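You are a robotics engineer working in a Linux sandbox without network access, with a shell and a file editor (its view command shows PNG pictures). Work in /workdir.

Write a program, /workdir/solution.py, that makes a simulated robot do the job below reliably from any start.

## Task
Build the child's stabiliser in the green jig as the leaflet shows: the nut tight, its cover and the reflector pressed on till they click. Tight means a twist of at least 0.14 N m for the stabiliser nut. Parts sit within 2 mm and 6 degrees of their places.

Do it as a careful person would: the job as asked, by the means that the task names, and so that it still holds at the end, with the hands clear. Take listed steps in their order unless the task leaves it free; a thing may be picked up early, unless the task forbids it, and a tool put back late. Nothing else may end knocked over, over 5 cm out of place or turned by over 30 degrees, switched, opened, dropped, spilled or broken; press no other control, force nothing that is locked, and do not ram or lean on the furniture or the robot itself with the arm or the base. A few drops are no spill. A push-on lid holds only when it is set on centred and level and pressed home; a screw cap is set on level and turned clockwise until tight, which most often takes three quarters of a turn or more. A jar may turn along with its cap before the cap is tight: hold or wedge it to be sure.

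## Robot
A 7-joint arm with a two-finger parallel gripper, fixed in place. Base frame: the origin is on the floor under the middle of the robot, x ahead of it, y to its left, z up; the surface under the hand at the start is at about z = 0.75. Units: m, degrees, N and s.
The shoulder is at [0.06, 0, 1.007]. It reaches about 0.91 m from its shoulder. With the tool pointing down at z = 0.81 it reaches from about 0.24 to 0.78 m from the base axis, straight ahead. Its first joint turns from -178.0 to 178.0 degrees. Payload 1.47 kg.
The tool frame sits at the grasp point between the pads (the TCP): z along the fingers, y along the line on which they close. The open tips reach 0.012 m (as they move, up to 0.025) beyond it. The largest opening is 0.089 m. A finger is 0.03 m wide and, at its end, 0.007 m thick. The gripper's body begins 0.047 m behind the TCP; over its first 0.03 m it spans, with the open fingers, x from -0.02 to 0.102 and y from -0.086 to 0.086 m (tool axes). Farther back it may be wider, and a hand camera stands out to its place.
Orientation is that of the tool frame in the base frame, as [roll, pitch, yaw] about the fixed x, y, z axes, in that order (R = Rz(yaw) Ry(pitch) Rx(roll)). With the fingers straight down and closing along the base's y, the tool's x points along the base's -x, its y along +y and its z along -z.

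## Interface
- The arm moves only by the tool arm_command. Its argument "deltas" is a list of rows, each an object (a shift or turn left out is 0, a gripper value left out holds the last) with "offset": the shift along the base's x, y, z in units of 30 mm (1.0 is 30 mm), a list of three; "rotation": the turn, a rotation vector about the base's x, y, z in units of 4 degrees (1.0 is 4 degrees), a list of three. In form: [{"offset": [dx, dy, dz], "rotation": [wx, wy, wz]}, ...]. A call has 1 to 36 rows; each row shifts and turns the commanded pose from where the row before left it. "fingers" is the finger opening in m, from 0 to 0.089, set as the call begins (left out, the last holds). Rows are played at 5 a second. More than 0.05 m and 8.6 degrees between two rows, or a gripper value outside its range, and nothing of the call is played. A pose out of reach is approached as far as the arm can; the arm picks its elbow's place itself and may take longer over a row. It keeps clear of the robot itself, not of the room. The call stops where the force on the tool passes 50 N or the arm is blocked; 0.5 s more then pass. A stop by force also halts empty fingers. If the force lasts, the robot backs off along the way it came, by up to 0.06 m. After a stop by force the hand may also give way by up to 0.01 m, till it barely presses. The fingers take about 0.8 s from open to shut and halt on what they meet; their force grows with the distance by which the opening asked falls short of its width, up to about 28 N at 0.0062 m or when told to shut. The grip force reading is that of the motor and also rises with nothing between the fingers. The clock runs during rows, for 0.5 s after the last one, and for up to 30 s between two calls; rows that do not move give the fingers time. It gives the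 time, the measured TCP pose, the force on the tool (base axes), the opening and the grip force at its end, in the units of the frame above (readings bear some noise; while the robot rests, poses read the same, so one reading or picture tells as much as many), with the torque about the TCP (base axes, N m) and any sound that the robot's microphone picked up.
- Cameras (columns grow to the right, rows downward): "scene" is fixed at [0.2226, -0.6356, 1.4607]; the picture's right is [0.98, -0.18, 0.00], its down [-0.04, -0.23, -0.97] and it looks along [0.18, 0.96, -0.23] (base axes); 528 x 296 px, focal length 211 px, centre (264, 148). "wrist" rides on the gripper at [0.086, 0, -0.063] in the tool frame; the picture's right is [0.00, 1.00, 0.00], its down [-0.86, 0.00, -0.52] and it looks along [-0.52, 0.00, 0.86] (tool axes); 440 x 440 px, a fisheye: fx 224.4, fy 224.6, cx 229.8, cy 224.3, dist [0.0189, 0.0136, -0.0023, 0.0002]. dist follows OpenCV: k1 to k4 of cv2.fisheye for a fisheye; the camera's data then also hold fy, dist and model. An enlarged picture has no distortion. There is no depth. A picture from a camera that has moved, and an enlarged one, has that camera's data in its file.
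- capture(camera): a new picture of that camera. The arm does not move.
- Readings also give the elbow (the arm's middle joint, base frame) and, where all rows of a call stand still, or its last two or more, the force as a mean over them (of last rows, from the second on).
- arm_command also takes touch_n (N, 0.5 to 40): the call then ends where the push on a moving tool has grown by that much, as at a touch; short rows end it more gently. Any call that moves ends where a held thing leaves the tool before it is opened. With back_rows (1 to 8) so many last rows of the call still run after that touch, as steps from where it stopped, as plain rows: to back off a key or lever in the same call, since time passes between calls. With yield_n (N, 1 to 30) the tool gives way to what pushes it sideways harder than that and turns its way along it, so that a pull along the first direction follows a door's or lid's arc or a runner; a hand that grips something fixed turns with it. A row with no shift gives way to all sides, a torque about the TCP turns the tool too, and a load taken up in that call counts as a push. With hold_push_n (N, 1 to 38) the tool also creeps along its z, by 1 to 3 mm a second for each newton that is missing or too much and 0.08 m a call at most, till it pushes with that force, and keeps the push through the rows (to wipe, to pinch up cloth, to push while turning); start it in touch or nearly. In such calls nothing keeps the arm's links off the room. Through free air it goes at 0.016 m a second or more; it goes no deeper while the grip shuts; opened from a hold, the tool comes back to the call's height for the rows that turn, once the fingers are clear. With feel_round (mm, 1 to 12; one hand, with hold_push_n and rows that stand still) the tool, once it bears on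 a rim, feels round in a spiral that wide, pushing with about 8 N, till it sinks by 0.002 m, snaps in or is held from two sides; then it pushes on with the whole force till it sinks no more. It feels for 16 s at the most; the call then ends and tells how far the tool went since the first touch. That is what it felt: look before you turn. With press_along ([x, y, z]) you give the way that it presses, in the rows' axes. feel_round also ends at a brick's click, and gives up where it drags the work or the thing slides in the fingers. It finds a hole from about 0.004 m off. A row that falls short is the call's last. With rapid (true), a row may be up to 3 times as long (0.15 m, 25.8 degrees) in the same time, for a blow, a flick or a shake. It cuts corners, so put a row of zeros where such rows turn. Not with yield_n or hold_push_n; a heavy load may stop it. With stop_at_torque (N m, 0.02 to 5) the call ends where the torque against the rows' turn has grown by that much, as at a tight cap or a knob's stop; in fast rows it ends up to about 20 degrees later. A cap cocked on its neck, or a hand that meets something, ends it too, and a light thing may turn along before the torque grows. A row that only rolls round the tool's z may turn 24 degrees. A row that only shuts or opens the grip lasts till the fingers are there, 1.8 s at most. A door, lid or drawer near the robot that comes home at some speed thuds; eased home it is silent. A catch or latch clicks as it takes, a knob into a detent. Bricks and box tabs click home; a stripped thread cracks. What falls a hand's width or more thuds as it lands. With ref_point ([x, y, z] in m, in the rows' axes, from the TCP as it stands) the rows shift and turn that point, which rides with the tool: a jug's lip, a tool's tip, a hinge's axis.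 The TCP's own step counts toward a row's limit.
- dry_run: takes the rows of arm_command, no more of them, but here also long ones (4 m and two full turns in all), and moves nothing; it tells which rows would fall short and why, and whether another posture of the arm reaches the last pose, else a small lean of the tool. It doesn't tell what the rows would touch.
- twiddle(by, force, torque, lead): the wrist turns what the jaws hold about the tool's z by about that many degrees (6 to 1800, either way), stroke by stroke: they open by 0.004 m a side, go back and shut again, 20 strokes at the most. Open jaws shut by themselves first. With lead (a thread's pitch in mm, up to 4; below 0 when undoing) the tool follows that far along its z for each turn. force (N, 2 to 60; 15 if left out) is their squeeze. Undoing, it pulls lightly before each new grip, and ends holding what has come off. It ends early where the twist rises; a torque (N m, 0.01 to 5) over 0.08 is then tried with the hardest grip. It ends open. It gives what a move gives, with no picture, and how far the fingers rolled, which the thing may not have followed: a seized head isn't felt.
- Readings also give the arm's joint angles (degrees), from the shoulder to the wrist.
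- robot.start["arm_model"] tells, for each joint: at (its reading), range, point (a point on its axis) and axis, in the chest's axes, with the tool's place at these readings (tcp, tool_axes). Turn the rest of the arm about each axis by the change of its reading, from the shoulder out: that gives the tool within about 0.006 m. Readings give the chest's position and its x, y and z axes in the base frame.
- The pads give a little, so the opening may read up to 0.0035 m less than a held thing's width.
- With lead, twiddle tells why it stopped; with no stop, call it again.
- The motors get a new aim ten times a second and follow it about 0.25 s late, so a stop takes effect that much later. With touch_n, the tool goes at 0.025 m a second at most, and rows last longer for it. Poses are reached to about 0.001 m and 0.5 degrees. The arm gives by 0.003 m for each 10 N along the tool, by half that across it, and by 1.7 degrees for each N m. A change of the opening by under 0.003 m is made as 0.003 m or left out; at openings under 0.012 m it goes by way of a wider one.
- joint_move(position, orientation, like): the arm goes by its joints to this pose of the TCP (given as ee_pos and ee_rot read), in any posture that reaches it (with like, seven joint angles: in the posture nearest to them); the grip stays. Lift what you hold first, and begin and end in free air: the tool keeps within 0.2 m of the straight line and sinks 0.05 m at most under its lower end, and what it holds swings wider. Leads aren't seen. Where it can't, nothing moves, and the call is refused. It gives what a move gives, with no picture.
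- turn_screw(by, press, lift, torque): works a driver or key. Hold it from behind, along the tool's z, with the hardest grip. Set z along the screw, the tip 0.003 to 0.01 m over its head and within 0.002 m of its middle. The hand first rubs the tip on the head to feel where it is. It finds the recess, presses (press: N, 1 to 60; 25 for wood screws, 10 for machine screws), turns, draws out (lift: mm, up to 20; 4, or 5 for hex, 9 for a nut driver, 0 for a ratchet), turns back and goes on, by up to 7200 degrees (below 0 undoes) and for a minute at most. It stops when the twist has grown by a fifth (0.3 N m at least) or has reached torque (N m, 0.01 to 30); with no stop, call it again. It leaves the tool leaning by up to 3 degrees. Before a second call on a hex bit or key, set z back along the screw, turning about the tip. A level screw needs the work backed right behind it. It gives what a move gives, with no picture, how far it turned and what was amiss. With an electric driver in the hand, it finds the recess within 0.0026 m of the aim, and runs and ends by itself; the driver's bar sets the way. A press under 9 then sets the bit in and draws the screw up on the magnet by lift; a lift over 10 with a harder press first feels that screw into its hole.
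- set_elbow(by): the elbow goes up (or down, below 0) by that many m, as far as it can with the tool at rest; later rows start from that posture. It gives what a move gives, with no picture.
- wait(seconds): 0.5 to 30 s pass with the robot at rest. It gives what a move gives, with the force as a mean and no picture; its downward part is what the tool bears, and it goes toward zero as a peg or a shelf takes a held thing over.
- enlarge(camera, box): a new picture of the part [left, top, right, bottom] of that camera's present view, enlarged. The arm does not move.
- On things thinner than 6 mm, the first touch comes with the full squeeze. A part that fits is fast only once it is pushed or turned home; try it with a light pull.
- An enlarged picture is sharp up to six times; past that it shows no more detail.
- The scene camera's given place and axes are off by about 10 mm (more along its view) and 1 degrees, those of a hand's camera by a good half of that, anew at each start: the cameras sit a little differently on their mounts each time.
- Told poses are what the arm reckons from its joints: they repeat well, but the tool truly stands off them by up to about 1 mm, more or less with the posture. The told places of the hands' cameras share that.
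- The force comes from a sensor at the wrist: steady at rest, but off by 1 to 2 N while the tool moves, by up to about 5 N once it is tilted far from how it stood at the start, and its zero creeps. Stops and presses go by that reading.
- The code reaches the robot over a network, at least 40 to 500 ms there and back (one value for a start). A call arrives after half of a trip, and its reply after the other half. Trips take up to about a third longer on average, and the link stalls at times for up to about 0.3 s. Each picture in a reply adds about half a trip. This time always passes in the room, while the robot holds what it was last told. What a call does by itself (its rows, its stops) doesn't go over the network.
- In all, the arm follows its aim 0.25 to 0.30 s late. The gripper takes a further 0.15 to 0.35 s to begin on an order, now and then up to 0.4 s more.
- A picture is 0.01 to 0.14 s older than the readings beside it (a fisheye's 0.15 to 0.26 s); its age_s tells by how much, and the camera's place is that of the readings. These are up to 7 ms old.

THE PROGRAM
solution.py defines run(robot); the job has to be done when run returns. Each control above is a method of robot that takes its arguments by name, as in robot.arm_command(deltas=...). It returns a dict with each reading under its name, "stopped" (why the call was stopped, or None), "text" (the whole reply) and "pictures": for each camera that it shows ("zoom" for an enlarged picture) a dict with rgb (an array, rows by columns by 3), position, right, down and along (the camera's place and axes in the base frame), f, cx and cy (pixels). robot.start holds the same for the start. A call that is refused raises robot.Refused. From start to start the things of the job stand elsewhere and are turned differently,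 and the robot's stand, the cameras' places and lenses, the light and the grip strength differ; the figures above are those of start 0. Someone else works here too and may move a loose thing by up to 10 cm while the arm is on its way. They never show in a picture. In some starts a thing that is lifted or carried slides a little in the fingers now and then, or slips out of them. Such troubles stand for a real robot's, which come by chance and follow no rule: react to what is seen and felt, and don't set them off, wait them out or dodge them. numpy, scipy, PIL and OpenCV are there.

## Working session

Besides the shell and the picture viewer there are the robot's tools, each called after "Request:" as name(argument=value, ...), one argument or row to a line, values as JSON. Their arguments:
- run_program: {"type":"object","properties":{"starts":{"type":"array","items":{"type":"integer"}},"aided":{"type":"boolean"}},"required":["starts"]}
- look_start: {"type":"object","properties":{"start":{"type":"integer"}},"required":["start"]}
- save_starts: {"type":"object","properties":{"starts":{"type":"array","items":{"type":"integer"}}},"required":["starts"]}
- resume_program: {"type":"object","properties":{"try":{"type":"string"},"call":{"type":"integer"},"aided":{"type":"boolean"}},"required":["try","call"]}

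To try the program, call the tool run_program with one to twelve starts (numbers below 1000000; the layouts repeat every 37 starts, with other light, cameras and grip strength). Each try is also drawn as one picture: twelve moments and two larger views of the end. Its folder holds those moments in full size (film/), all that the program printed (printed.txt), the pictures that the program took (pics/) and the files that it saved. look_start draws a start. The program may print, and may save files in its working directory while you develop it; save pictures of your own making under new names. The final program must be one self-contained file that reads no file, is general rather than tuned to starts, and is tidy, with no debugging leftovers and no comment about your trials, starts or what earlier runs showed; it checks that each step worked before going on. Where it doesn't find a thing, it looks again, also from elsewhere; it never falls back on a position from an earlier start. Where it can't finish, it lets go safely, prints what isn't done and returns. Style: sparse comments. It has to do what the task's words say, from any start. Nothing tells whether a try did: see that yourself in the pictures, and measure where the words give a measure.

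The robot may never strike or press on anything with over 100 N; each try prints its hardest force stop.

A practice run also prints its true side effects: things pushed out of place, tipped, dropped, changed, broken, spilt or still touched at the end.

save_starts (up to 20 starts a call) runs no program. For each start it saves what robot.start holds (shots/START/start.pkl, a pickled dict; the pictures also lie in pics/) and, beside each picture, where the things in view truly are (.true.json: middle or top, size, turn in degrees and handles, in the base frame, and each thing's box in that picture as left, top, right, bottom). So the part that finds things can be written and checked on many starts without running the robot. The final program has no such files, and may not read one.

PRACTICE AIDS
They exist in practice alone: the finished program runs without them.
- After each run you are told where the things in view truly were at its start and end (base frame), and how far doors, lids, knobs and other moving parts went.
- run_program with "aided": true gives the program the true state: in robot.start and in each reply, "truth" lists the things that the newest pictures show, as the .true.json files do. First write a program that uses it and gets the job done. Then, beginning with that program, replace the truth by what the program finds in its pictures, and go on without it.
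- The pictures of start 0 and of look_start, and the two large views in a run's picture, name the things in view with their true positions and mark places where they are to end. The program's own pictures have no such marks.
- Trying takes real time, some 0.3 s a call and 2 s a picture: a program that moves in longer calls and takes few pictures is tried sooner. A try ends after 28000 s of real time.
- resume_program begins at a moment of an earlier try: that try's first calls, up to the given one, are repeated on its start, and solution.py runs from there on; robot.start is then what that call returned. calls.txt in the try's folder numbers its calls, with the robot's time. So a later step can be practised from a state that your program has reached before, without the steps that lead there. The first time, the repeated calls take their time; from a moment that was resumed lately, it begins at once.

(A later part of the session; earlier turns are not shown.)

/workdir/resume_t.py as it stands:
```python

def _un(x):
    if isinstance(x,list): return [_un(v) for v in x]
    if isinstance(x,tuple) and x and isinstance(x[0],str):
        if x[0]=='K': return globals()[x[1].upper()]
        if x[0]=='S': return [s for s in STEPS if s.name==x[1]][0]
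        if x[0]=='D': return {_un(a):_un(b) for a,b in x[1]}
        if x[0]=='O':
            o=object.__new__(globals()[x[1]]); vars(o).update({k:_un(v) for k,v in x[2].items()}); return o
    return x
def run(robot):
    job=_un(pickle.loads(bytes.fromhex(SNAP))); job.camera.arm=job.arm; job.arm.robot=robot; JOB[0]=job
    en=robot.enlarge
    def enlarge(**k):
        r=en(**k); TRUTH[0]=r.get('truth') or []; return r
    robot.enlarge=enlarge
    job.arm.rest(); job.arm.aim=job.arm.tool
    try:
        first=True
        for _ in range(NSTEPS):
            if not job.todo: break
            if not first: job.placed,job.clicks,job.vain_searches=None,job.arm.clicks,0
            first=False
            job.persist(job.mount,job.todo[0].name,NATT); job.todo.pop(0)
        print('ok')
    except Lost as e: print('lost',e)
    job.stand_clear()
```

```bash
cd /workdir && ls && wc -l src/*.py && cat mk.sh && cat ex1.py && cat rs2.sh && cat chaos2.py && cat dev.py
```

```text
ba.pkl
ba.py
base.py
c1.py
c2.py
c3.py
c4.py
c5.py
c6.py
c7.py
chaos.py
chaos2.py
d1.py
d2.py
dev.py
e1.py
e2.py
e3.py
e4.py
e5.py
e6.py
e7.py
e8.py
ev.out
ev.py
ev2.out
ex1.py
gen.py
j1.py
jigfit.pkl
lay.py
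lg.sh
log.txt
m2.py
m3.py
m4.py
m5.py
m6.py
m7.py
me.py
meas.py
mk.sh
mo.py
mont.py
off.py
p1.py
p2.py
p3.py
pics
resume.py
resume_t.py
rs.sh
rs2.sh
runs
shots
sl.py
sl2.py
sl3.py
solution.py
src
src_021
src_025
src_032
src_034
src_039
src_040
src_042
src_044
src_050
src_old
start0
sub.py
t1.py
t10.py
t11.py
t12.py
t13.py
t14.py
t15.py
t16.py
t17.py
t18.py
t19.pkl
t19.py
t2.py
t20.py
t21.py
t22.py
t23.py
t24.py
t25.py
t26.py
t27.py
t28.py
t29.py
t3.py
t30.py
t31.py
t32.py
t33.py
t34.py
t35.py
t36.py
t37.py
t38.py
t39.py
t4.py
t40.py
t41.py
t42.out
t42.py
t43.py
t44.py
t45.py
t46.py
t47.py
t48.py
t49.py
t5.py
t50.py
t51.py
t52.py
t53.py
t6.py
t60.py
t61.py
t62.py
t63.py
t64.py
t7.py
t8.py
t9.py
x1.py
x2.py
   343 src/a_core.py
   203 src/b_view.py
    78 src/c_things.py
   327 src/c_units.py
   223 src/d_site.py
   213 src/e_find.py
   342 src/f_hand.py
   280 src/g_job.py
  2009 total
#!/bin/bash
cd /workdir; cat src/[a-g]_*.py dev.py "$@" > solution.py; python3 -m pyflakes solution.py 2>/dev/null | grep -v redefinition | head
python3 -c "import ast;ast.parse(open('/workdir/solution.py').read())"

def run(robot):
    job=_un(pickle.loads(bytes.fromhex(SNAP))); job.camera.arm=job.arm; job.arm.robot=robot; JOB[0]=job; s=job; arm=s.arm
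    arm.rest(); arm.aim=arm.tool
    def where():
        r=robot.enlarge(camera='wrist',box=[60,60,400,400])
        t=[x for x in r['truth'] if x['name']=='stabiliser washer']
        x=min(t,key=lambda x:norm(vec(*x['centre'])*1e3-arm.tool.p)); return vec(*x['centre'])*1e3,x['tilt'],r['pictures']['zoom']['rgb']
    s.fetch(WASHER); spot=s.jig(-135,-60,0); F=upright(spot,(arm.tool*s.grip).yaw)
    s.carry(F.moved(UP*15)); s.lower(s.tool_for(F.moved(-UP*5)),3); arm.fingers(45); arm.shift(UP*30); s.held=None
    yaw=arm.tool.yaw; p,_,_=where()
    for k,(name,gap,dz,push,tilt,across,close) in enumerate(VARIANTS):
        arm.fingers(gap)
        R=tool_frame(p,s.jig.yaw+70+10*(k%5),tilt).R; low=vec(15*np.sign(tilt),0,tip_depth(gap))
        tool=Frame(p-R@vec(across,0,tip_depth(25)),R); tool=tool.moved(UP*(s.level-tool(low*(-1,1,1))[2]))
        arm.move(tool.moved(UP*20)); s.lower(tool.moved(-UP*5),4); z0=arm.tool(low*(-1,1,1))[2]-s.level; f0=arm.force[2]
        if dz: arm.shift(UP*dz)
        if push: arm.play(still(8),hold_push_n=push,press_along=DOWN)
        z1=arm.tool(low*(-1,1,1))[2]-s.level; f1=arm.force[2]
        [arm.fingers(c) for c in close]; g1=arm.gap; name+=' G%.0f'%arm.reply['grasp_force']; name=name+' STOP'*bool(arm.reply['stopped']); z2=arm.tool(low*(-1,1,1))[2]-s.level; f2=arm.force[2]
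        ok=arm.shift(UP*20,step=2.5); ok=ok and arm.shift(s.jig.R[:,0]*40) and arm.shift(-s.jig.R[:,0]*40)
        q,t,img=where(); loc=arm.tool.local(q)-(0,0,tip_depth(25)); held=q[2]>s.level+8
        log(name,gap,dz,push,tilt,across,close,f'| z {z0:.1f} {z1:.1f} {z2:.1f} F {f0:.1f} {f1:.1f} {f2:.1f} gap {g1:.1f} {arm.gap:.1f}','HELD' if held else 'lost',loc.round(1) if held else (q-p).round(1),t)
        if held:
            cv2.imwrite(f'h{k}.jpg',img[...,::-1])
            arm.shift((spot-q)*(1,1,0)); arm.shift(-UP*30,step=2,touch_n=3); arm.fingers(45); arm.shift(UP*30); q,t,_=where()
        p=q
        if held: pass
VARIANTS=[('t',32,0,4,t,a,c) for c in ((28,24.3),(27,23.5),(26.5,22.5),(26,20),(26,0),(27,23.5,0)) for t,a in ((0,0),(0,-12),(10,-12),(15,-14),(-10,12),(60,-14))]
#!/bin/bash
# rs2.sh RUN "step name" nsteps natt "DROPS literal": resumes at the start of a step with forced drops
cd /workdir; python3 - "$@" <<'Q'
import sys,re
run,step,n,a,drops=sys.argv[1:6]
l=[l for l in open(f'runs/{run}/log.txt') if l.startswith(f'STEP {step} ')][0]; t=float(l.split('t=')[1].split()[0]); k=l.split()[-1]
b=open(f'runs/{run}/{k}.pkl','rb').read()
open('resume.py','w').write(f"\nSNAP='{b.hex()}'\nNSTEPS={n};NATT={a};DROPS={drops};CAP=9000\n"+open('resume_t.py').read()+open('chaos2.py').read())
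print([c for c in open(f'runs/{run}/calls.txt').read().split('\n') if c and abs(float(c.split()[1])-t)<0.7])
Q
./mk.sh resume.py

_ins=Job.insert
def insert(s,step):
    d=next((d for d in DROPS if d[0]==step.name),None)
    if d:
        DROPS.remove(d); arm=s.arm
        goal=s.tool_for(s.plan_seat(step).moved(UP*(step.entry-step.stop+15))); way=s.way_to(goal,s.load())
        if isinstance(d[1],tuple):
            goal=goal.moved(s.jig.R@vec(*d[1],0)); s.go(goal,s.load()); rest=[]
        else:
            far=[norm(((p*s.grip).p-s.seat(step,0).p)[:2]) for p in way]; k=next(i for i,f in enumerate(far) if f<d[1])
            if k>2: arm.follow(way[:k-2])
            rest=way[max(k-2,0):k+1]
        a=arm.aim; log('  CHAOS drop',step.name,s.jig.local(((rest[-1] if rest else a)*s.grip).p).round())
        arm.play([(q.p-p.p,turn_of(q.R@p.R.T)) for p,q in zip([a]+rest,rest)]+still(3),fingers=(arm.gap+7)/1000)
        arm.fingers(0); raise Trouble("chaos")
    return _ins(s,step)
Job.insert=insert

import pickle,time
np.set_printoptions(precision=1,suppress=True,linewidth=190)
_log=open('log.txt','w')
def log(*a): print(*a,file=_log,flush=True)
_fit=fit; _n=[0]
def _draw(view,pts,img):
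    for p in view.project(pts):
        if np.isfinite(p).all() and abs(p).max()<5000: cv2.circle(img,(int(round(p[0]*8)),int(round(p[1]*8))),6,(255,0,0),-1,cv2.LINE_AA,3)
def dump(v): return dict(rgb=v.rgb,told=(v.told.p,v.told.R),eye=(v.eye.p,v.eye.R),tool=(v.tool.p,v.tool.R),gap=v.gap,focal=v.focal,centre=v.centre,dist=v.dist)
import sys
def fit(views,shape,frame,*a,**k):
    F,s=_fit(views,shape,frame,*a,**k)
    if shape not in (jig_shape,sheet_shape,socket_shape) and sys._getframe(1).f_code.co_name not in ('<genexpr>',):
        v=views[-1]; img=v.rgb.copy(); _draw(v,F(v.outline(shape,F)[::2,:3]),img); _n[0]+=1
        who=sys._getframe(1).f_code.co_name
        cv2.imwrite(f'o{_n[0]:03d}_{shape.__self__.name}_{who}_{int(s*100)}.jpg',img[...,::-1])
        pickle.dump((dump(v),(frame.p,frame.R),(F.p,F.R)),open(f'v{_n[0]:03d}.pkl','wb'))
        log(f'     o{_n[0]:03d} {who} {shape.__self__.name} {s:.2f}',JOB[0].jig.local(F.p),f'lean {F.lean:.0f} moved',JOB[0].arm.tool.R.T@(F.p-frame.p))
    return F,s
JOB=[None]
def _extra(r):
    known=('time','ee_pos','ee_rot','wrist_force','mean force','ft_torque','finger_gap','grasp_force','joint angles','elbow','chest position','chest axes','text','pictures','truth','stopped','stops so far')
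    return {k:v for k,v in r.items() if k not in known and 'joints allow' not in k and 'stopped in' not in k}
_play=Arm.play
def play(s,steps,**k):
    ok=_play(s,steps,**k); j=JOB[0]
    if j and j.jig and ('touch_n' in k or 'hold_push_n' in k) and (not ok or 'hold_push_n' in k or k['touch_n']>10):
        log('      push',k.get('touch_n','feel'),'foot' if j.held else 'tip',j.jig.local((s.tool*j.grip).p if j.held else s.tool(0,0,tip_depth(s.gap))),'F',s.force,'gap',round(s.gap,1))
    return ok
Arm.play=play
_read=Arm.read
def read(s,r):
    x=_extra(r); st=r.get('stopped') or ''
    if hasattr(s,'reply') and (x or (st and 'changed by as much' not in st)): log('      reply',r['time'],st[:110],str(x).replace('out of reach, approached as far as the arm can','OOR')[:90],np.round(r['joint angles']) if 'reach' in str(x) else '')
    return _read(s,r)
Arm.read=read
def _plain(x):
    if isinstance(x,Kind): return ('K',x.name)
    if isinstance(x,Step): return ('S',x.name)
    if isinstance(x,(Frame,Box,Part,Arm,Camera,Job,View)): return ('O',type(x).__name__,{k:_plain(v) for k,v in vars(x).items() if k not in ('robot','reply','smooth') and not (k=='arm' and isinstance(x,Camera))})
    if isinstance(x,list): return [_plain(v) for v in x]
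    if isinstance(x,dict): return ('D',[(_plain(k),_plain(v)) for k,v in x.items()])
    return x
_k=[0]
def snap(s):
    _k[0]+=1; pickle.dump(_plain(s),open(f's{_k[0]}.pkl','wb')); return f's{_k[0]}'
def _wrap(cls,name,after=None):
    f=getattr(cls,name)
    def g(s,*a,**k):
        JOB[0]=s; t=time.process_time()
        if not after: log(f'[{s.arm.reply["time"]:.0f}s] {name}',*[getattr(x,'name',None) or x.kind.name for x in a])
        try: r=f(s,*a,**k)
        except (Trouble,Lost) as e: log('  TROUBLE in',name,e,snap(s) if not hasattr(e,'s') else ''); e.s=1; raise
        if after: log(f'  {name} cpu {time.process_time()-t:.1f}',after(s,r,*a))
        return r
    setattr(cls,name,g)
for _m in ('insert','pick','put_down','seek','press_home','drag'): _wrap(Job,_m)
_wrap(Job,'plan_drag',lambda s,r,*a:r and (np.round(tool_angles(r[0])),s.jig.R.T@r[1]))
_wrap(Job,'calibrate',lambda s,r:(s.jig.p,round(s.jig.yaw,1)))
_wrap(Job,'survey',lambda s,r,*a:' '.join(p.kind.name[:4]+str(s.jig.local(p.frame.p).round().astype(int).tolist()).replace(' ','')+(f'^{p.frame.lean:.0f}' if p.frame.lean>1 else '') for p in s.loose)+f' clutter {len(s.clutter)} bulk {len(s.bulk)}')
_pp=Job.plan_pick
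_wrap(Job,'plan_pick',lambda s,r,p,*a:p.kind.name+' '+(f'angles {np.round(tool_angles(r[0]))} gap {r[1]} room {r[2]:.1f}{" ROUGH"*r[3]} pad {r[0].local(p.frame(p.kind.grip))}' if r else 'None'))
_pp2=Job.plan_pick
def plan_pick(s,*a,**k): return (_pp if sys._getframe(1).f_code.co_name=='handy' else _pp2)(s,*a,**k)
Job.plan_pick=plan_pick
_sight=Finder.map_bench
def map_bench(s,sights):
    pickle.dump(dict(views=[dump(x.view) for x in sights],jig=(s.jig.p,s.jig.R),leaflet=(s.leaflet.p,s.leaflet.R),tint=s.bench_tint,built=[(p.kind.name,p.frame.p,p.frame.R) for p in s.built]),open(f'survey{_n[0]}.pkl','wb'))
    return _sight(s,sights)
Finder.map_bench=map_bench
NAMES={'stabiliser axle bolt':'bolt','stabiliser washer':'washer','brass wheel bush':'bush','pink stabiliser wheel':'wheel','white stabiliser leg':'leg','stabiliser nut':'nut','black nut cover':'cover','round orange reflector':'reflector'}
TRUTH=[[]]
_init=Arm.__init__
def _arm_init(s,robot):
    en=robot.enlarge
    def enlarge(**k):
        r=en(**k); TRUTH[0]=r.get('truth') or []; return r
    robot.enlarge=enlarge; _init(s,robot)
Arm.__init__=_arm_init
def _true(s,part):
    t=[x for x in TRUTH[0] if NAMES.get(x['name'])==part.kind.name]
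    if not t: return ''
    x=min(t,key=lambda x:norm(vec(*x['centre'])*1e3-part.middle))
    return f"true-est {vec(*x['centre'])*1e3-part.middle} tilt {x['tilt']} est {part.frame.lean:.0f}"
_wrap(Job,'measure',lambda s,r,p:_true(s,p))
_wrap(Job,'regauge',lambda s,r,*a:_true(s,s.held)+f' gap {s.arm.gap:.1f}')

_fp=find_pose
def find_pose(sights,kind,guess,known,boxes,floor):
    F,sup=_fp(sights,kind,guess,known,boxes,floor); j=JOB[0]; level=j.level; _n[0]+=1; ims=[]
    for x in sights:
        img=x.view.rgb.copy()
        if F: _draw(x.view,F(x.view.outline(kind.outline,F)[::2,:3]),img)
        ims.append(img)
    cv2.imwrite(f'o{_n[0]:03d}_{kind.name}_locate_{int(sup*100)}.jpg',np.hstack(ims)[...,::-1])
    pickle.dump(dict(views=[dump(x.view) for x in sights],kind=kind.name,guess=guess,known=known,boxes=[(b.span,b.frame.p,b.frame.R) for b in boxes],level=level,tint=j.bench_tint,truth=TRUTH[0]),open(f'l{_n[0]:03d}.pkl','wb'))
    log(f'     o{_n[0]:03d} LOCATE {kind.name} guess',j.jig.local(guess),f'{sup:.2f}',*((j.jig.local(F(kind.middle)),_true(j,Part(kind,F)) or f'lean {F.lean:.0f}') if F else ()))
    return F,sup
_wrap(Job,'plan_rest',lambda s,r:f'{s.jig.local(r.p)} lean {r.lean:.0f} tool {np.round(tool_angles(s.tool_for(r)))}')
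_sc=Job.stand_clear
def stand_clear(s):
    _sc(s)
    if s.jig:
        try:
            s.arm.fingers(OPEN); s.go(s.viewpoint(s.jig(30,0,60),150,s.jig.R@vec(0,-95,0))); cv2.imwrite('end.jpg',s.camera.close(s.jig(40,0,55),110).rgb[...,::-1])
            log('END',s.arm.clicks,*[f"{NAMES[x['name']]}{s.jig.local(vec(*x['centre'])*1e3).round(1).tolist()}" for x in TRUTH[0] if x['name'] in NAMES])
        except Trouble: pass
Job.stand_clear=stand_clear

_tg=Arm.tangled
def tangled(s):
    t=_tg(s); d=s.joints[4:]-s.wrist_angles(s.tool)
    if t or abs(d[2])>25: log('      POSTURE',t,s.joints.round(),s.wrist_angles(s.tool).round())
    return t
Arm.tangled=tangled

_re=Arm.raise_elbow
def raise_elbow(s):
    r=s.reply; _re(s)
    if s.reply is not r: log('      ELBOW',r['elbow'],s.reply['elbow'],np.round(r['joint angles']),s.joints.round(),'dt %.1f'%(s.reply['time']-r['time']),'moved',vec(*s.reply['ee_pos'])*1e3-vec(*r['ee_pos'])*1e3)
Arm.raise_elbow=raise_elbow
ATTEMPTS=7
_mount=Job.mount
def mount(s):
    if s.arm.reply['time']>CAP: raise Lost('dev time cap')
    return _mount(s)
Job.mount=mount
CAP=2000
_persist=Job.persist
def persist(s,action,name,attempts):
    if s.jig: JOB[0]=s; s.arm.rest(); log(f'STEP {name} t={s.arm.reply["time"]:.1f} {snap(s)}')
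    return _persist(s,action,name,attempts)
Job.persist=persist
```

```bash
cd /workdir && cat src/f_hand.py
```

```text
# ---------------------------------------------------------------- picking and placing

TILTS = (0, 10, -10, 20, -20, 30, 38, 45, 52, 60, 64)
Plan = namedtuple("Plan", "tool gap room rough")


def pad_depth(up, room, across):
    """How deep the fingertips may go past a point with that much room under it, in the tool's axes."""
    return (room - 15 * abs(up[0]) - across * up[0]) / -up[2]


def tilt_of(up):
    return np.degrees(np.arctan2(up[0], -up[2]))


def landings(kind, grip):
    """The leans at which a part that sits so in the hand can be let go, each after its cost; the best first.
    It drops by as much as the fingertips reach below it."""
    squat, own_tilt = kind.size < kind.width, tilt_of(grip.R[:, 2])
    leans = vec(0, 5, 10, 15, *[29] * int(squat), *[90, 100, *range(120, 181, 15)] * (kind is not LEG))
    tilts = own_tilt - np.sign(own_tilt) * leans
    ups = np.array([np.sin(np.radians(tilts)), 0 * tilts, -np.cos(np.radians(tilts))])
    middles, halves = half_hand(kind.width)
    below = (grip(kind.body) @ ups).min(0) - middles @ ups + halves @ np.abs(ups)
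    costs = np.interp(leans, (0, 30, 90, 100, 120), (0, 5 if squat else 15, 20, 25, 65)) + 5 * np.maximum(below.max(0) - 0.5, 0)
    possible = (below[2:].max(0) < 0) & (np.abs(tilts) < 72)
    return sorted(zip(costs[possible], leans[possible]))


def squared(grip, kind, centring=1):
    """The part's frame in the tool once the pads have set it square and drawn it to the middle."""
    pivot, axis = grip(kind.grip), np.cross((0, 1, 0), grip.R[:, 2])
    return spins(grip, (np.degrees(np.arcsin(grip.R[1, 2])),), pivot, axis / norm(axis))[0].moved(-pivot * (0, centring, 0))


class Hand(Finder):
    def __init__(self, robot):
        super().__init__(robot)
        self.held = self.grip = None
        self.best_support = 0.0
        self.failed_grips = []

    def grips(self, part, rough):
        """The tool frames from which the fingers can close on the part, with their merits.
        A rough grip is only good for moving the part to a better place; the roughest are canted."""
        kind, axis, lean = part.kind, part.frame.R[:, 2], part.frame.lean
        point = part.frame(kind.grip if lean < 135 else UP * (kind.low + 1.2))
        height = max(2.5, point[2] - self.on_ground(point)[2])
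        if kind is LEG:
            best, period, offsets = part.frame.yaw + 180, 360, (0, 180)
        elif 12 < lean < 168 and not (rough and lean < 45):
            best, period, offsets = bearing(axis), 180, [half + off for half in (0, 180) for off in (range(-24, 25, 6) if rough else (0,))]
        else:
            best, period, offsets = part.frame.yaw + 30, kind.period * (kind is NUT), range(0, 360, 5 if rough else 10)
        cants = (0, 6, -6, 10, -10, 14, -14) if kind is LEG else (10, -10, 20, -20) if rough > 1 else (0,)
        for offset, tilt, cant in product(offsets, TILTS + (34, 41, 48, 56) * bool(rough), cants):
            R = tool_frame(point, best + offset, tilt, cant).R
            own_tilt, roll = tilt_of(axis @ R), self.arm.wrist_roll(Frame(point, R))
            merit = -abs(own_tilt) / 2 - abs(tilt) / 10 - abs(roll + 60) / 50 - max(0, abs(roll) - 150) / 4
            merit -= (abs(wrap(offset, period)) / 2 if period else 0) + abs(cant) / 3 + 10 * bool(cant)
            merit -= 12 * sum(norm(turn_of(R @ tool.R.T)) < 18 and norm(tool.p - point) < 60 for tool in self.failed_grips)
            for across in (0, 5, -5, 9, -9, 12, -12) + (14, -14) * bool(rough):
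                deepest = min(14, pad_depth(R[2], height - min(1.5, height / 5) - (kind.width / 2 + 12) * abs(R[2, 1]), across))
                if abs(own_tilt) < 66 and lean < 45 and (not rough or kind is WHEEL):
                    deepest = min(deepest, pad_depth(axis @ R, kind.grip[2] - kind.low, across))
                if cant:
                    deepest = min(deepest, 2.5 + kind.width / 2 * abs(R[2, 1]))
                options = []
                for depth in {deepest, min(deepest, 4), min(deepest, 2)} if lean > 45 else {deepest}:
                    if depth > (1.5 if rough else 1.8) + kind.width / 2 * abs(R[2, 1]):
                        tool = Frame(point - R @ vec(across, 0, tip_depth(kind.width) - depth), R)
                        costs = [cost for cost, _ in landings(kind, tool.inverse() * part.frame)] if lean > 45 else [0]
                        options.append((merit + 3 * min(depth, 15 - abs(across), 6) + depth / 4 - abs(across) / 4 - min(costs, default=80), tool))
                yield from sorted(options, key=lambda option: -option[0])[:1]

    def plan_pick(self, part, more=np.zeros((0, 3)), rough=0):
        """The best way to take the part. Where it is hemmed in, the hand stands aside and one closing
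        finger sweeps it to the middle."""
        arm, width, slack = self.arm, part.kind.width, 13 * bool(rough)
        points, own = np.vstack([self.obstacles([part]), more]), part.points()
        points = points[points[:, 2] > self.on_ground(part.frame(part.kind.grip))[2] + 0.5]
        points, clutter = (p[norm(p - part.middle) < 420] for p in (points, self.clutter))
        rolls = part.kind is REFLECTOR or part.frame.lean > 12
        sides = (0,) if self.on_stand(part) or rolls and not rough or rough > 1 else (0, 9, -9, 18, -18, 27, -27)
        options = [(merit + spare / 2 - abs(side) / 2 - (8 + 16 * rolls) * (side != 0), tool, side, width + spare + 2 * abs(side))
                   for merit, tool in self.grips(part, rough) if arm.stretch(tool) < 655 for side in sides for spare in ((7, 4) if rough else (14, 7))]
        best, plan = -np.inf, None
        for merit, tool, side, gap in sorted(options, key=lambda option: -option[0]):
            if merit + 34 <= best:
                break
            tool, need, room = tool.moved(tool.R[:, 1] * side), max(0.4 if rough else 1.2, (best - merit - 10) / 3), 8
            if gap > OPEN or self.clearance(tool, gap, points[::11]) <= need or not arm.reaches(tool, slack):
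                continue
            for up, opening in [(0, gap), (0, width), (0, (gap + width) / 2)] + list(product((8, 18, 35, 60, 90), (gap, width))):
                room = min(room, self.clearance(arm.pulled_in(tool.moved(UP * up)), opening, points))
                if room <= need:
                    break
            else:
                merit += 3 * room + 2 * min(self.clearance(tool, gap, clutter), 5)
                if merit > best and arm.reaches(tool.moved(UP * 40), slack) and self.clearance(tool.moved(UP * 4), gap, own) > 1:
                    best, plan = merit, Plan(tool, gap, room, rough)
        return plan

    def best_plan(self, part):
        plan = self.plan_pick(part)
        for rough, wanted_room in ((1, 3), (2, 1.5)):
            if plan is None or plan.room < wanted_room:
                plan = max(plan, self.plan_pick(part, rough=rough), key=lambda plan: plan.room - plan.rough if plan else -9)
        return plan

    def lower(self, goal, touch=4):
        """Goes gently to the goal; tells whether it got there untouched."""
        near = goal.moved(UP * 4)
        if self.arm.tool.p[2] > near.p[2] + 2 and not self.arm.move(near, step=4.0, touch_n=touch):
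            return False
        return self.arm.move(goal, step=1.5, touch_n=touch)

    def pick(self, part):
        """Takes the part up; tells whether the grip is good enough to mount it with."""
        kind, arm = part.kind, self.arm
        above = self.measure(part)
        plan = self.best_plan(part)
        failures = sum(norm(tool.p - part.middle) < 40 for tool in self.failed_grips)
        cramped = plan is None or plan.room < (8 if failures % 4 == 3 else 1.2) or plan.rough and kind is WHEEL
        if cramped and self.drag(part) or plan is None:
            self.failed_grips.append(part.frame)
            self.forget(part)
            self.turn_wheel_under(part)
            raise Trouble(f"the fingers cannot close on the {kind.name} where it lay")
        self.failed_grips.append(plan.tool)
        arm.fingers(plan.gap)
        self.go(plan.tool.moved(UP * (part.points()[:, 2].max() - part.frame(kind.grip)[2] + 28)))
        self.forget(part)
        seen = self.pinpoint(part, above)
        tool = upright(seen(kind.grip), wrap(seen.yaw - part.frame.yaw) * bool(kind.period)) * plan.tool.moved(-part.frame(kind.grip))
        part.frame = seen
        thin = seen(kind.grip)[2] - self.on_ground(seen(kind.grip))[2] < 4
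        if not self.lower(tool.moved(-UP * 7 * thin), 4):
            if arm.tool.p[2] > tool.p[2] + 2.5:
                raise Trouble(f"the fingers met something beside the {kind.name}")
            arm.shift(UP * (0.1 + max(0, tip_depth(kind.width) - tip_depth(arm.gap)) if thin else 1.0))
        grip = arm.tool.inverse() * part.frame
        arm.fingers(0)
        self.held, self.best_support = part, 0.0
        self.grip = grip.moved(-grip(kind.grip) * (0, 1, 0)) if kind is LEG else squared(grip, kind)
        self.check_grip()
        good = not plan.rough and part.frame.lean < 45
        if good:
            self.regauge(5.0 if part.fallen and part.frame.lean > 1 else 0.3)
        on_bolt = self.built and norm((part.frame.p - self.jig.p)[:2]) < 12
        arm.shift(UP * max(20, self.level + 90 - part.frame.p[2] if on_bolt else 0), step=5)
        self.check_grip()
        self.failed_grips.pop()
        self.finds = [find for find in self.finds if norm(find - part.middle) > 20]
        return good

    def plan_drag(self, part):
        """The shut hand's pose behind the part or on top of it and a free way along which to draw it into the open, or None."""
        arm, own, points, options = self.arm, part.points(), self.obstacles([part]), []
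        points = points[norm(points - part.middle) < 420]
        walls, tall = (cKDTree(points[points[:, 2] > own[:, 2].min() + height, :size]) for height, size in ((2, 3), (12, 2)))
        clutter = cKDTree(self.clutter[:, :2])

        def presses(point):
            tools = [(abs(tilt) / 10 + abs(cant) / 3, tool_frame(point, yaw, tilt, cant) * Frame((15 * np.sign(tilt), 8 * np.sign(cant), -tip_depth(0))))
                     for yaw, tilt, cant in product(range(0, 360, 15), TILTS, (0, 20, -20, 40, -40))]
            return [tool for _, tool in sorted(tools, key=lambda tool: tool[0] + abs(arm.wrist_roll(tool[1])) / 50) if arm.stretch(tool) < 645]

        for heading, length in product(range(0, 360, 20), (45, 25)):
            way = upright((0, 0, 0), heading)(length, 0, 0)
            rooms = [walls.query(own + way * share)[0].min() for share in (0, 0.2, 0.5, 1)]
            if min(rooms) > min(rooms[0] - 0.5, 4) and self.jig.local(own + way)[:, 1].min() > BENCH_FRONT + 20:
                end, rear = part.middle + way, -((own - part.middle) @ way).min() / length
                away = norm((end - arm.shoulder)[:2])
                gain = min(tall.query(end[:2])[0], 70) - away / 10 - max(away - 720, 0) + 3 * min(clutter.query(end[:2])[0], part.kind.size + 3)
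                for back, bonus in ((rear + 4, 20), (0.6 * rear, 8), (0, 0), (-0.6 * rear, -15), (-0.88 * rear, -35)):
                    column = self.on_ground(part.middle - way * back / length) + UP * np.arange(3, 70, 0.5)[:, None]
                    inside = column[part.kind.contains(part.frame.local(column))]
                    point = inside[-1] if len(inside) else column[0] if back > rear else vec(*column[0, :2], own[:, 2].max())
                    options.append((gain + bonus, len(options), point, way))
        for _, _, point, way in sorted(options, reverse=True)[:60]:
            for tool in presses(point):
                poses = [tool.moved(way * share) for share in (0, 1, 0.5)] + [tool.moved(UP * up) for up in (12, 30)]
                if all(self.clearance(pose, 0, points[::7]) > 2 and arm.reaches(pose, 10) for pose in poses) and self.clearance(tool.moved(UP * 2), 0, own) > 0 \
                        and all(self.clearance(pose, 0, points) > 2.5 for pose in poses + [arm.pulled_in(tool.moved(UP * 60))]):
                    return tool, way
        return None

    def drag(self, part):
        """Tells whether there was a way to draw the part into the open."""
        arm, plan = self.arm, self.plan_drag(part)
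        if plan:
            tool, way = plan
            arm.fingers(0)
            self.go(tool.moved(UP * 25))
            self.lower(tool.moved(-UP * 5), 4)
            if arm.tool.p[2] < tool.p[2] + 4:
                arm.play(still(8) + [(way / 20, np.zeros(3))] * 20 + still(2), hold_push_n=6, press_along=DOWN)
            arm.shift(UP * 25, step=8)
        return plan is not None

    def tool_over(self, part, height, gap, yaws):
        """An upright tool with its fingertips that high on the part's axis, turned the way that leaves it most room."""
        points = self.obstacles([part])
        tools = [tool_frame(part.frame(0, 0, height) + UP * tip_depth(gap), yaw) for yaw in yaws]
        tools = [tool for tool in tools if self.arm.reaches(tool) and abs(self.arm.wrist_roll(tool)) < 120]
        if not tools:
            raise Trouble("the hand cannot reach over the assembly")
        return max(tools, key=lambda tool: min(self.clearance(tool.moved(UP * 10), gap + 9, points), 12)
                   - abs(wrap(tool.yaw - self.jig.yaw - 180)) / 40)

    def turn_wheel_under(self, part):
        """Turns the mounted wheel by its hub, to bring a part that lies in it round to another side."""
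        for wheel in (other for other in self.built if other.kind is WHEEL and norm((part.middle - other.frame.p)[:2]) < RECESS):
            tool = self.tool_over(wheel, 27, WHEEL.width, self.jig.yaw + vec(0, 180))
            self.arm.fingers(WHEEL.width + 9)
            self.go(tool.moved(UP * 35))
            if self.lower(tool):
                self.arm.twiddle(by=-50, force=10)

    def pinpoint(self, part, above):
        """The part's frame from the earlier picture and one taken just before the grip."""
        kind, view, screens = part.kind, self.look_at(part, 14), self.screens()
        slack = vec(2, 2, 0.7, 0, 0, 3 * bool(kind.period or part.frame.lean > 12)) + vec(0, 0, 0.5, 1, 1, 0) * (kind is LEG)

        def support(frame):
            return fit([view], kind.shape, frame, slack / 10, (0.4,), screens)[1]

        frame = search(view, kind.shape, [part.frame], grid_of(2.1, 0.15), screens)
        frame, _ = fit([above, view], kind.shape, frame, slack, (0.7, 0.4, 0.3), screens, prior=part.frame)
        if support(frame) > (0.3 if part.frame.lean > 45 else min(0.55, kind.bar + 0.05)):
            return frame
        # It lies at another height than it seemed, or it has rolled a little.
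        ray = (part.middle - above.eye.p) / norm(part.middle - above.eye.p)
        frame = search(view, kind.shape, [part.frame], np.arange(-16, 12, 0.3)[:, None] * ray, screens)
        frame, _ = fit([above, view], kind.shape, frame, slack + (0, 0, 3, 4, 4, 0), (1.5, 1.0, 0.5, 0.3), screens)
        rolled = search(view, kind.shape, [part.frame], grid_of(10, 0.3), screens)
        rolled, _ = fit([view], kind.shape, rolled, slack * (1, 1, 0.3, 1, 1, 3), (0.7, 0.4, 0.3), screens)
        if part.frame.lean > 12 and support(rolled) > max(0.45, support(frame) + 0.1):
            return rolled
        if support(frame) < (0.3 if part.fallen else min(0.45, kind.bar - 0.05)):
            raise Trouble(f"the {kind.name} is no longer where it was")
        return frame

    def holds(self):
        return -4 < self.arm.gap - self.held.kind.width < 2.5

    def check_grip(self):
        if not self.holds():
            raise Trouble(f"the {self.held.kind.name} is not in the fingers")

    def regauge(self, tilt_slack=0.3):
        """Finds how the part now sits in the fingers."""
        self.check_grip()
        part, kind = self.held, self.held.kind
        part.frame = self.arm.tool * self.grip
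        view = self.camera.close(part.frame(25, 0, 4), 46) if kind is LEG else self.look_at(part)
        was, y = view.tool * squared(self.grip, kind, 0), view.tool.R[:, 1]
        axis = was.R[:, 2]
        axes, spin = np.c_[np.cross(y, axis), y, axis], 3 * (kind in (BOLT, NUT, LEG))
        cant, shifts = np.degrees(np.arcsin(self.grip.R[1, 2])), grid_of(2, 0.2, *axes.T[:2])
        if abs(cant) > 3:  # the pads need not set a flat part square
            was = search(view, kind.shape, spins(was, np.linspace(0, -cant, 5), was(kind.grip), axes[:, 0]), shifts)
        frame = search(view, kind.shape, spins(was, range(0, 60, 4) if kind.period == 60 else (0,), axis=axis), shifts)
        slack = (1.5, 0.5, 1.0 if kind is WASHER else 0.15, 2 * (abs(cant) > 3), tilt_slack, spin * (kind is not LEG))
        frame, support = fit([view], kind.shape, frame, slack, (0.6, 0.4, 0.3), axes=axes)
        moved = self.best_support > 0 and norm(frame(kind.grip) - was(kind.grip)) > 1.5
        if moved or support < max(0.62, 0.85 * self.best_support):
            ray = (was(kind.grip) - view.eye.p) / norm(was(kind.grip) - view.eye.p)
            shifts = np.array([ray * a + np.cross(y, ray) * b for a in range(-12, 19, 2) for b in np.arange(-16, 16, 0.3)])
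            slid = search(view, kind.shape, spins(was, range(-40, 41, 4), was(kind.grip), y), shifts)
            slid, slid_support = fit([view], kind.shape, slid, (3, 0.5, 3, 0, 4, spin), (0.6, 0.4, 0.3), axes=axes)
            if slid_support > support + (0.02 if self.best_support else 0.12):
                frame, support = slid, slid_support
        self.best_support = max(self.best_support, support)
        x, y, z = view.tool.local(frame(kind.body)).T
        pinched = (np.abs(x) < 17) & (np.abs(y) > kind.width / 2 - 1.5) & (z < tip_depth(kind.width) + 1)
        if support < max(0.35, 0.68 * self.best_support) or not pinched.any():
            raise Trouble(f"the {kind.name} sits badly in the fingers")
        part.frame, self.grip = frame, view.tool.inverse() * frame

    def tool_for(self, frame):
        return frame * self.grip.inverse()

    def best_of(self, frames, lifts):
        """Of these places for the held part, the one that suits the hand best, or None."""
        arm, points, options = self.arm, self.obstacles(), []
        for frame in frames:
            tools = [self.tool_for(frame.moved(UP * up)) for up in lifts]
            if all(arm.reaches(tool) for tool in tools):
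                room = [self.clearance(tool, arm.gap + 9, points) for tool in tools]
                if min(room) > -0.5:
                    side = abs(wrap(tools[0].yaw - self.jig.yaw - 180))
                    swing = abs(wrap(tools[0].yaw - arm.tool.yaw)) * (norm((frame.p - (arm.tool * self.grip).p)[:2]) < 25)
                    options.append((np.minimum(room, 12).sum() - side / 40 - swing / 10, len(options), frame))
        return max(options)[2] if options else None

    def load(self):
        return [box.at(self.grip) for box in self.held.kind.boxes]

    def carry(self, frame):
        self.go(self.tool_for(frame), self.load())

    def release(self):
        """Opens the fingers and gives the part that they held."""
        part, self.held = self.held, None
        part.frame, part.fallen = self.arm.tool * self.grip, False
        self.last_seen[part.kind] = part.middle
        self.arm.fingers(max(self.arm.gap, part.kind.width) + 9)
        return part

    def plan_rest(self):
        """A free place for the held part, as upright as the hand allows, or else lying so that it is easily stood up."""
        kind, points = self.held.kind, np.vstack([self.obstacles(), self.clutter])
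        spots, axis = self.free_spots(kind), -self.grip.R[1] * np.sign(tilt_of(self.grip.R[:, 2]))

        def handy(frame):
            plan = self.plan_pick(Part(kind, frame))
            return plan and plan.room > 5 and self.arm.reaches(plan.tool, -5) and any(cost < 8 for cost, _ in landings(kind, plan.tool.inverse() * frame))

        for (_, lean), spot in product(landings(kind, self.grip), spots):
            R = turn(*axis * lean)
            frame = Frame(spot - R @ kind.middle * (1, 1, 0) - UP * (kind.body @ R[2]).min(), R)
            frames = [frame for frame in spins(frame, range(0, 360, 15), spot)
                      if self.jig.local(frame(kind.body))[:, 1].min() > BENCH_FRONT + 15
                      and min(box.at(frame).distance(points).min() for box in kind.boxes) > 4 and (lean != 90 or handy(frame))]
            frame = self.best_of(frames, (0, 30))
            if frame:
                return frame
        raise Lost(f"the {kind.name} cannot be put down")

    def put_down(self):
        frame = self.plan_rest()
        self.carry(frame.moved(UP * 18))
        self.lower(self.tool_for(frame.moved(-UP * 15)), 3)
        part = self.release()
        self.arm.rest()
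        self.arm.shift(UP * 45, step=10)
        if frame.lean < 12:
            self.note(Part(part.kind, upright(frame.p, frame.yaw)))
```

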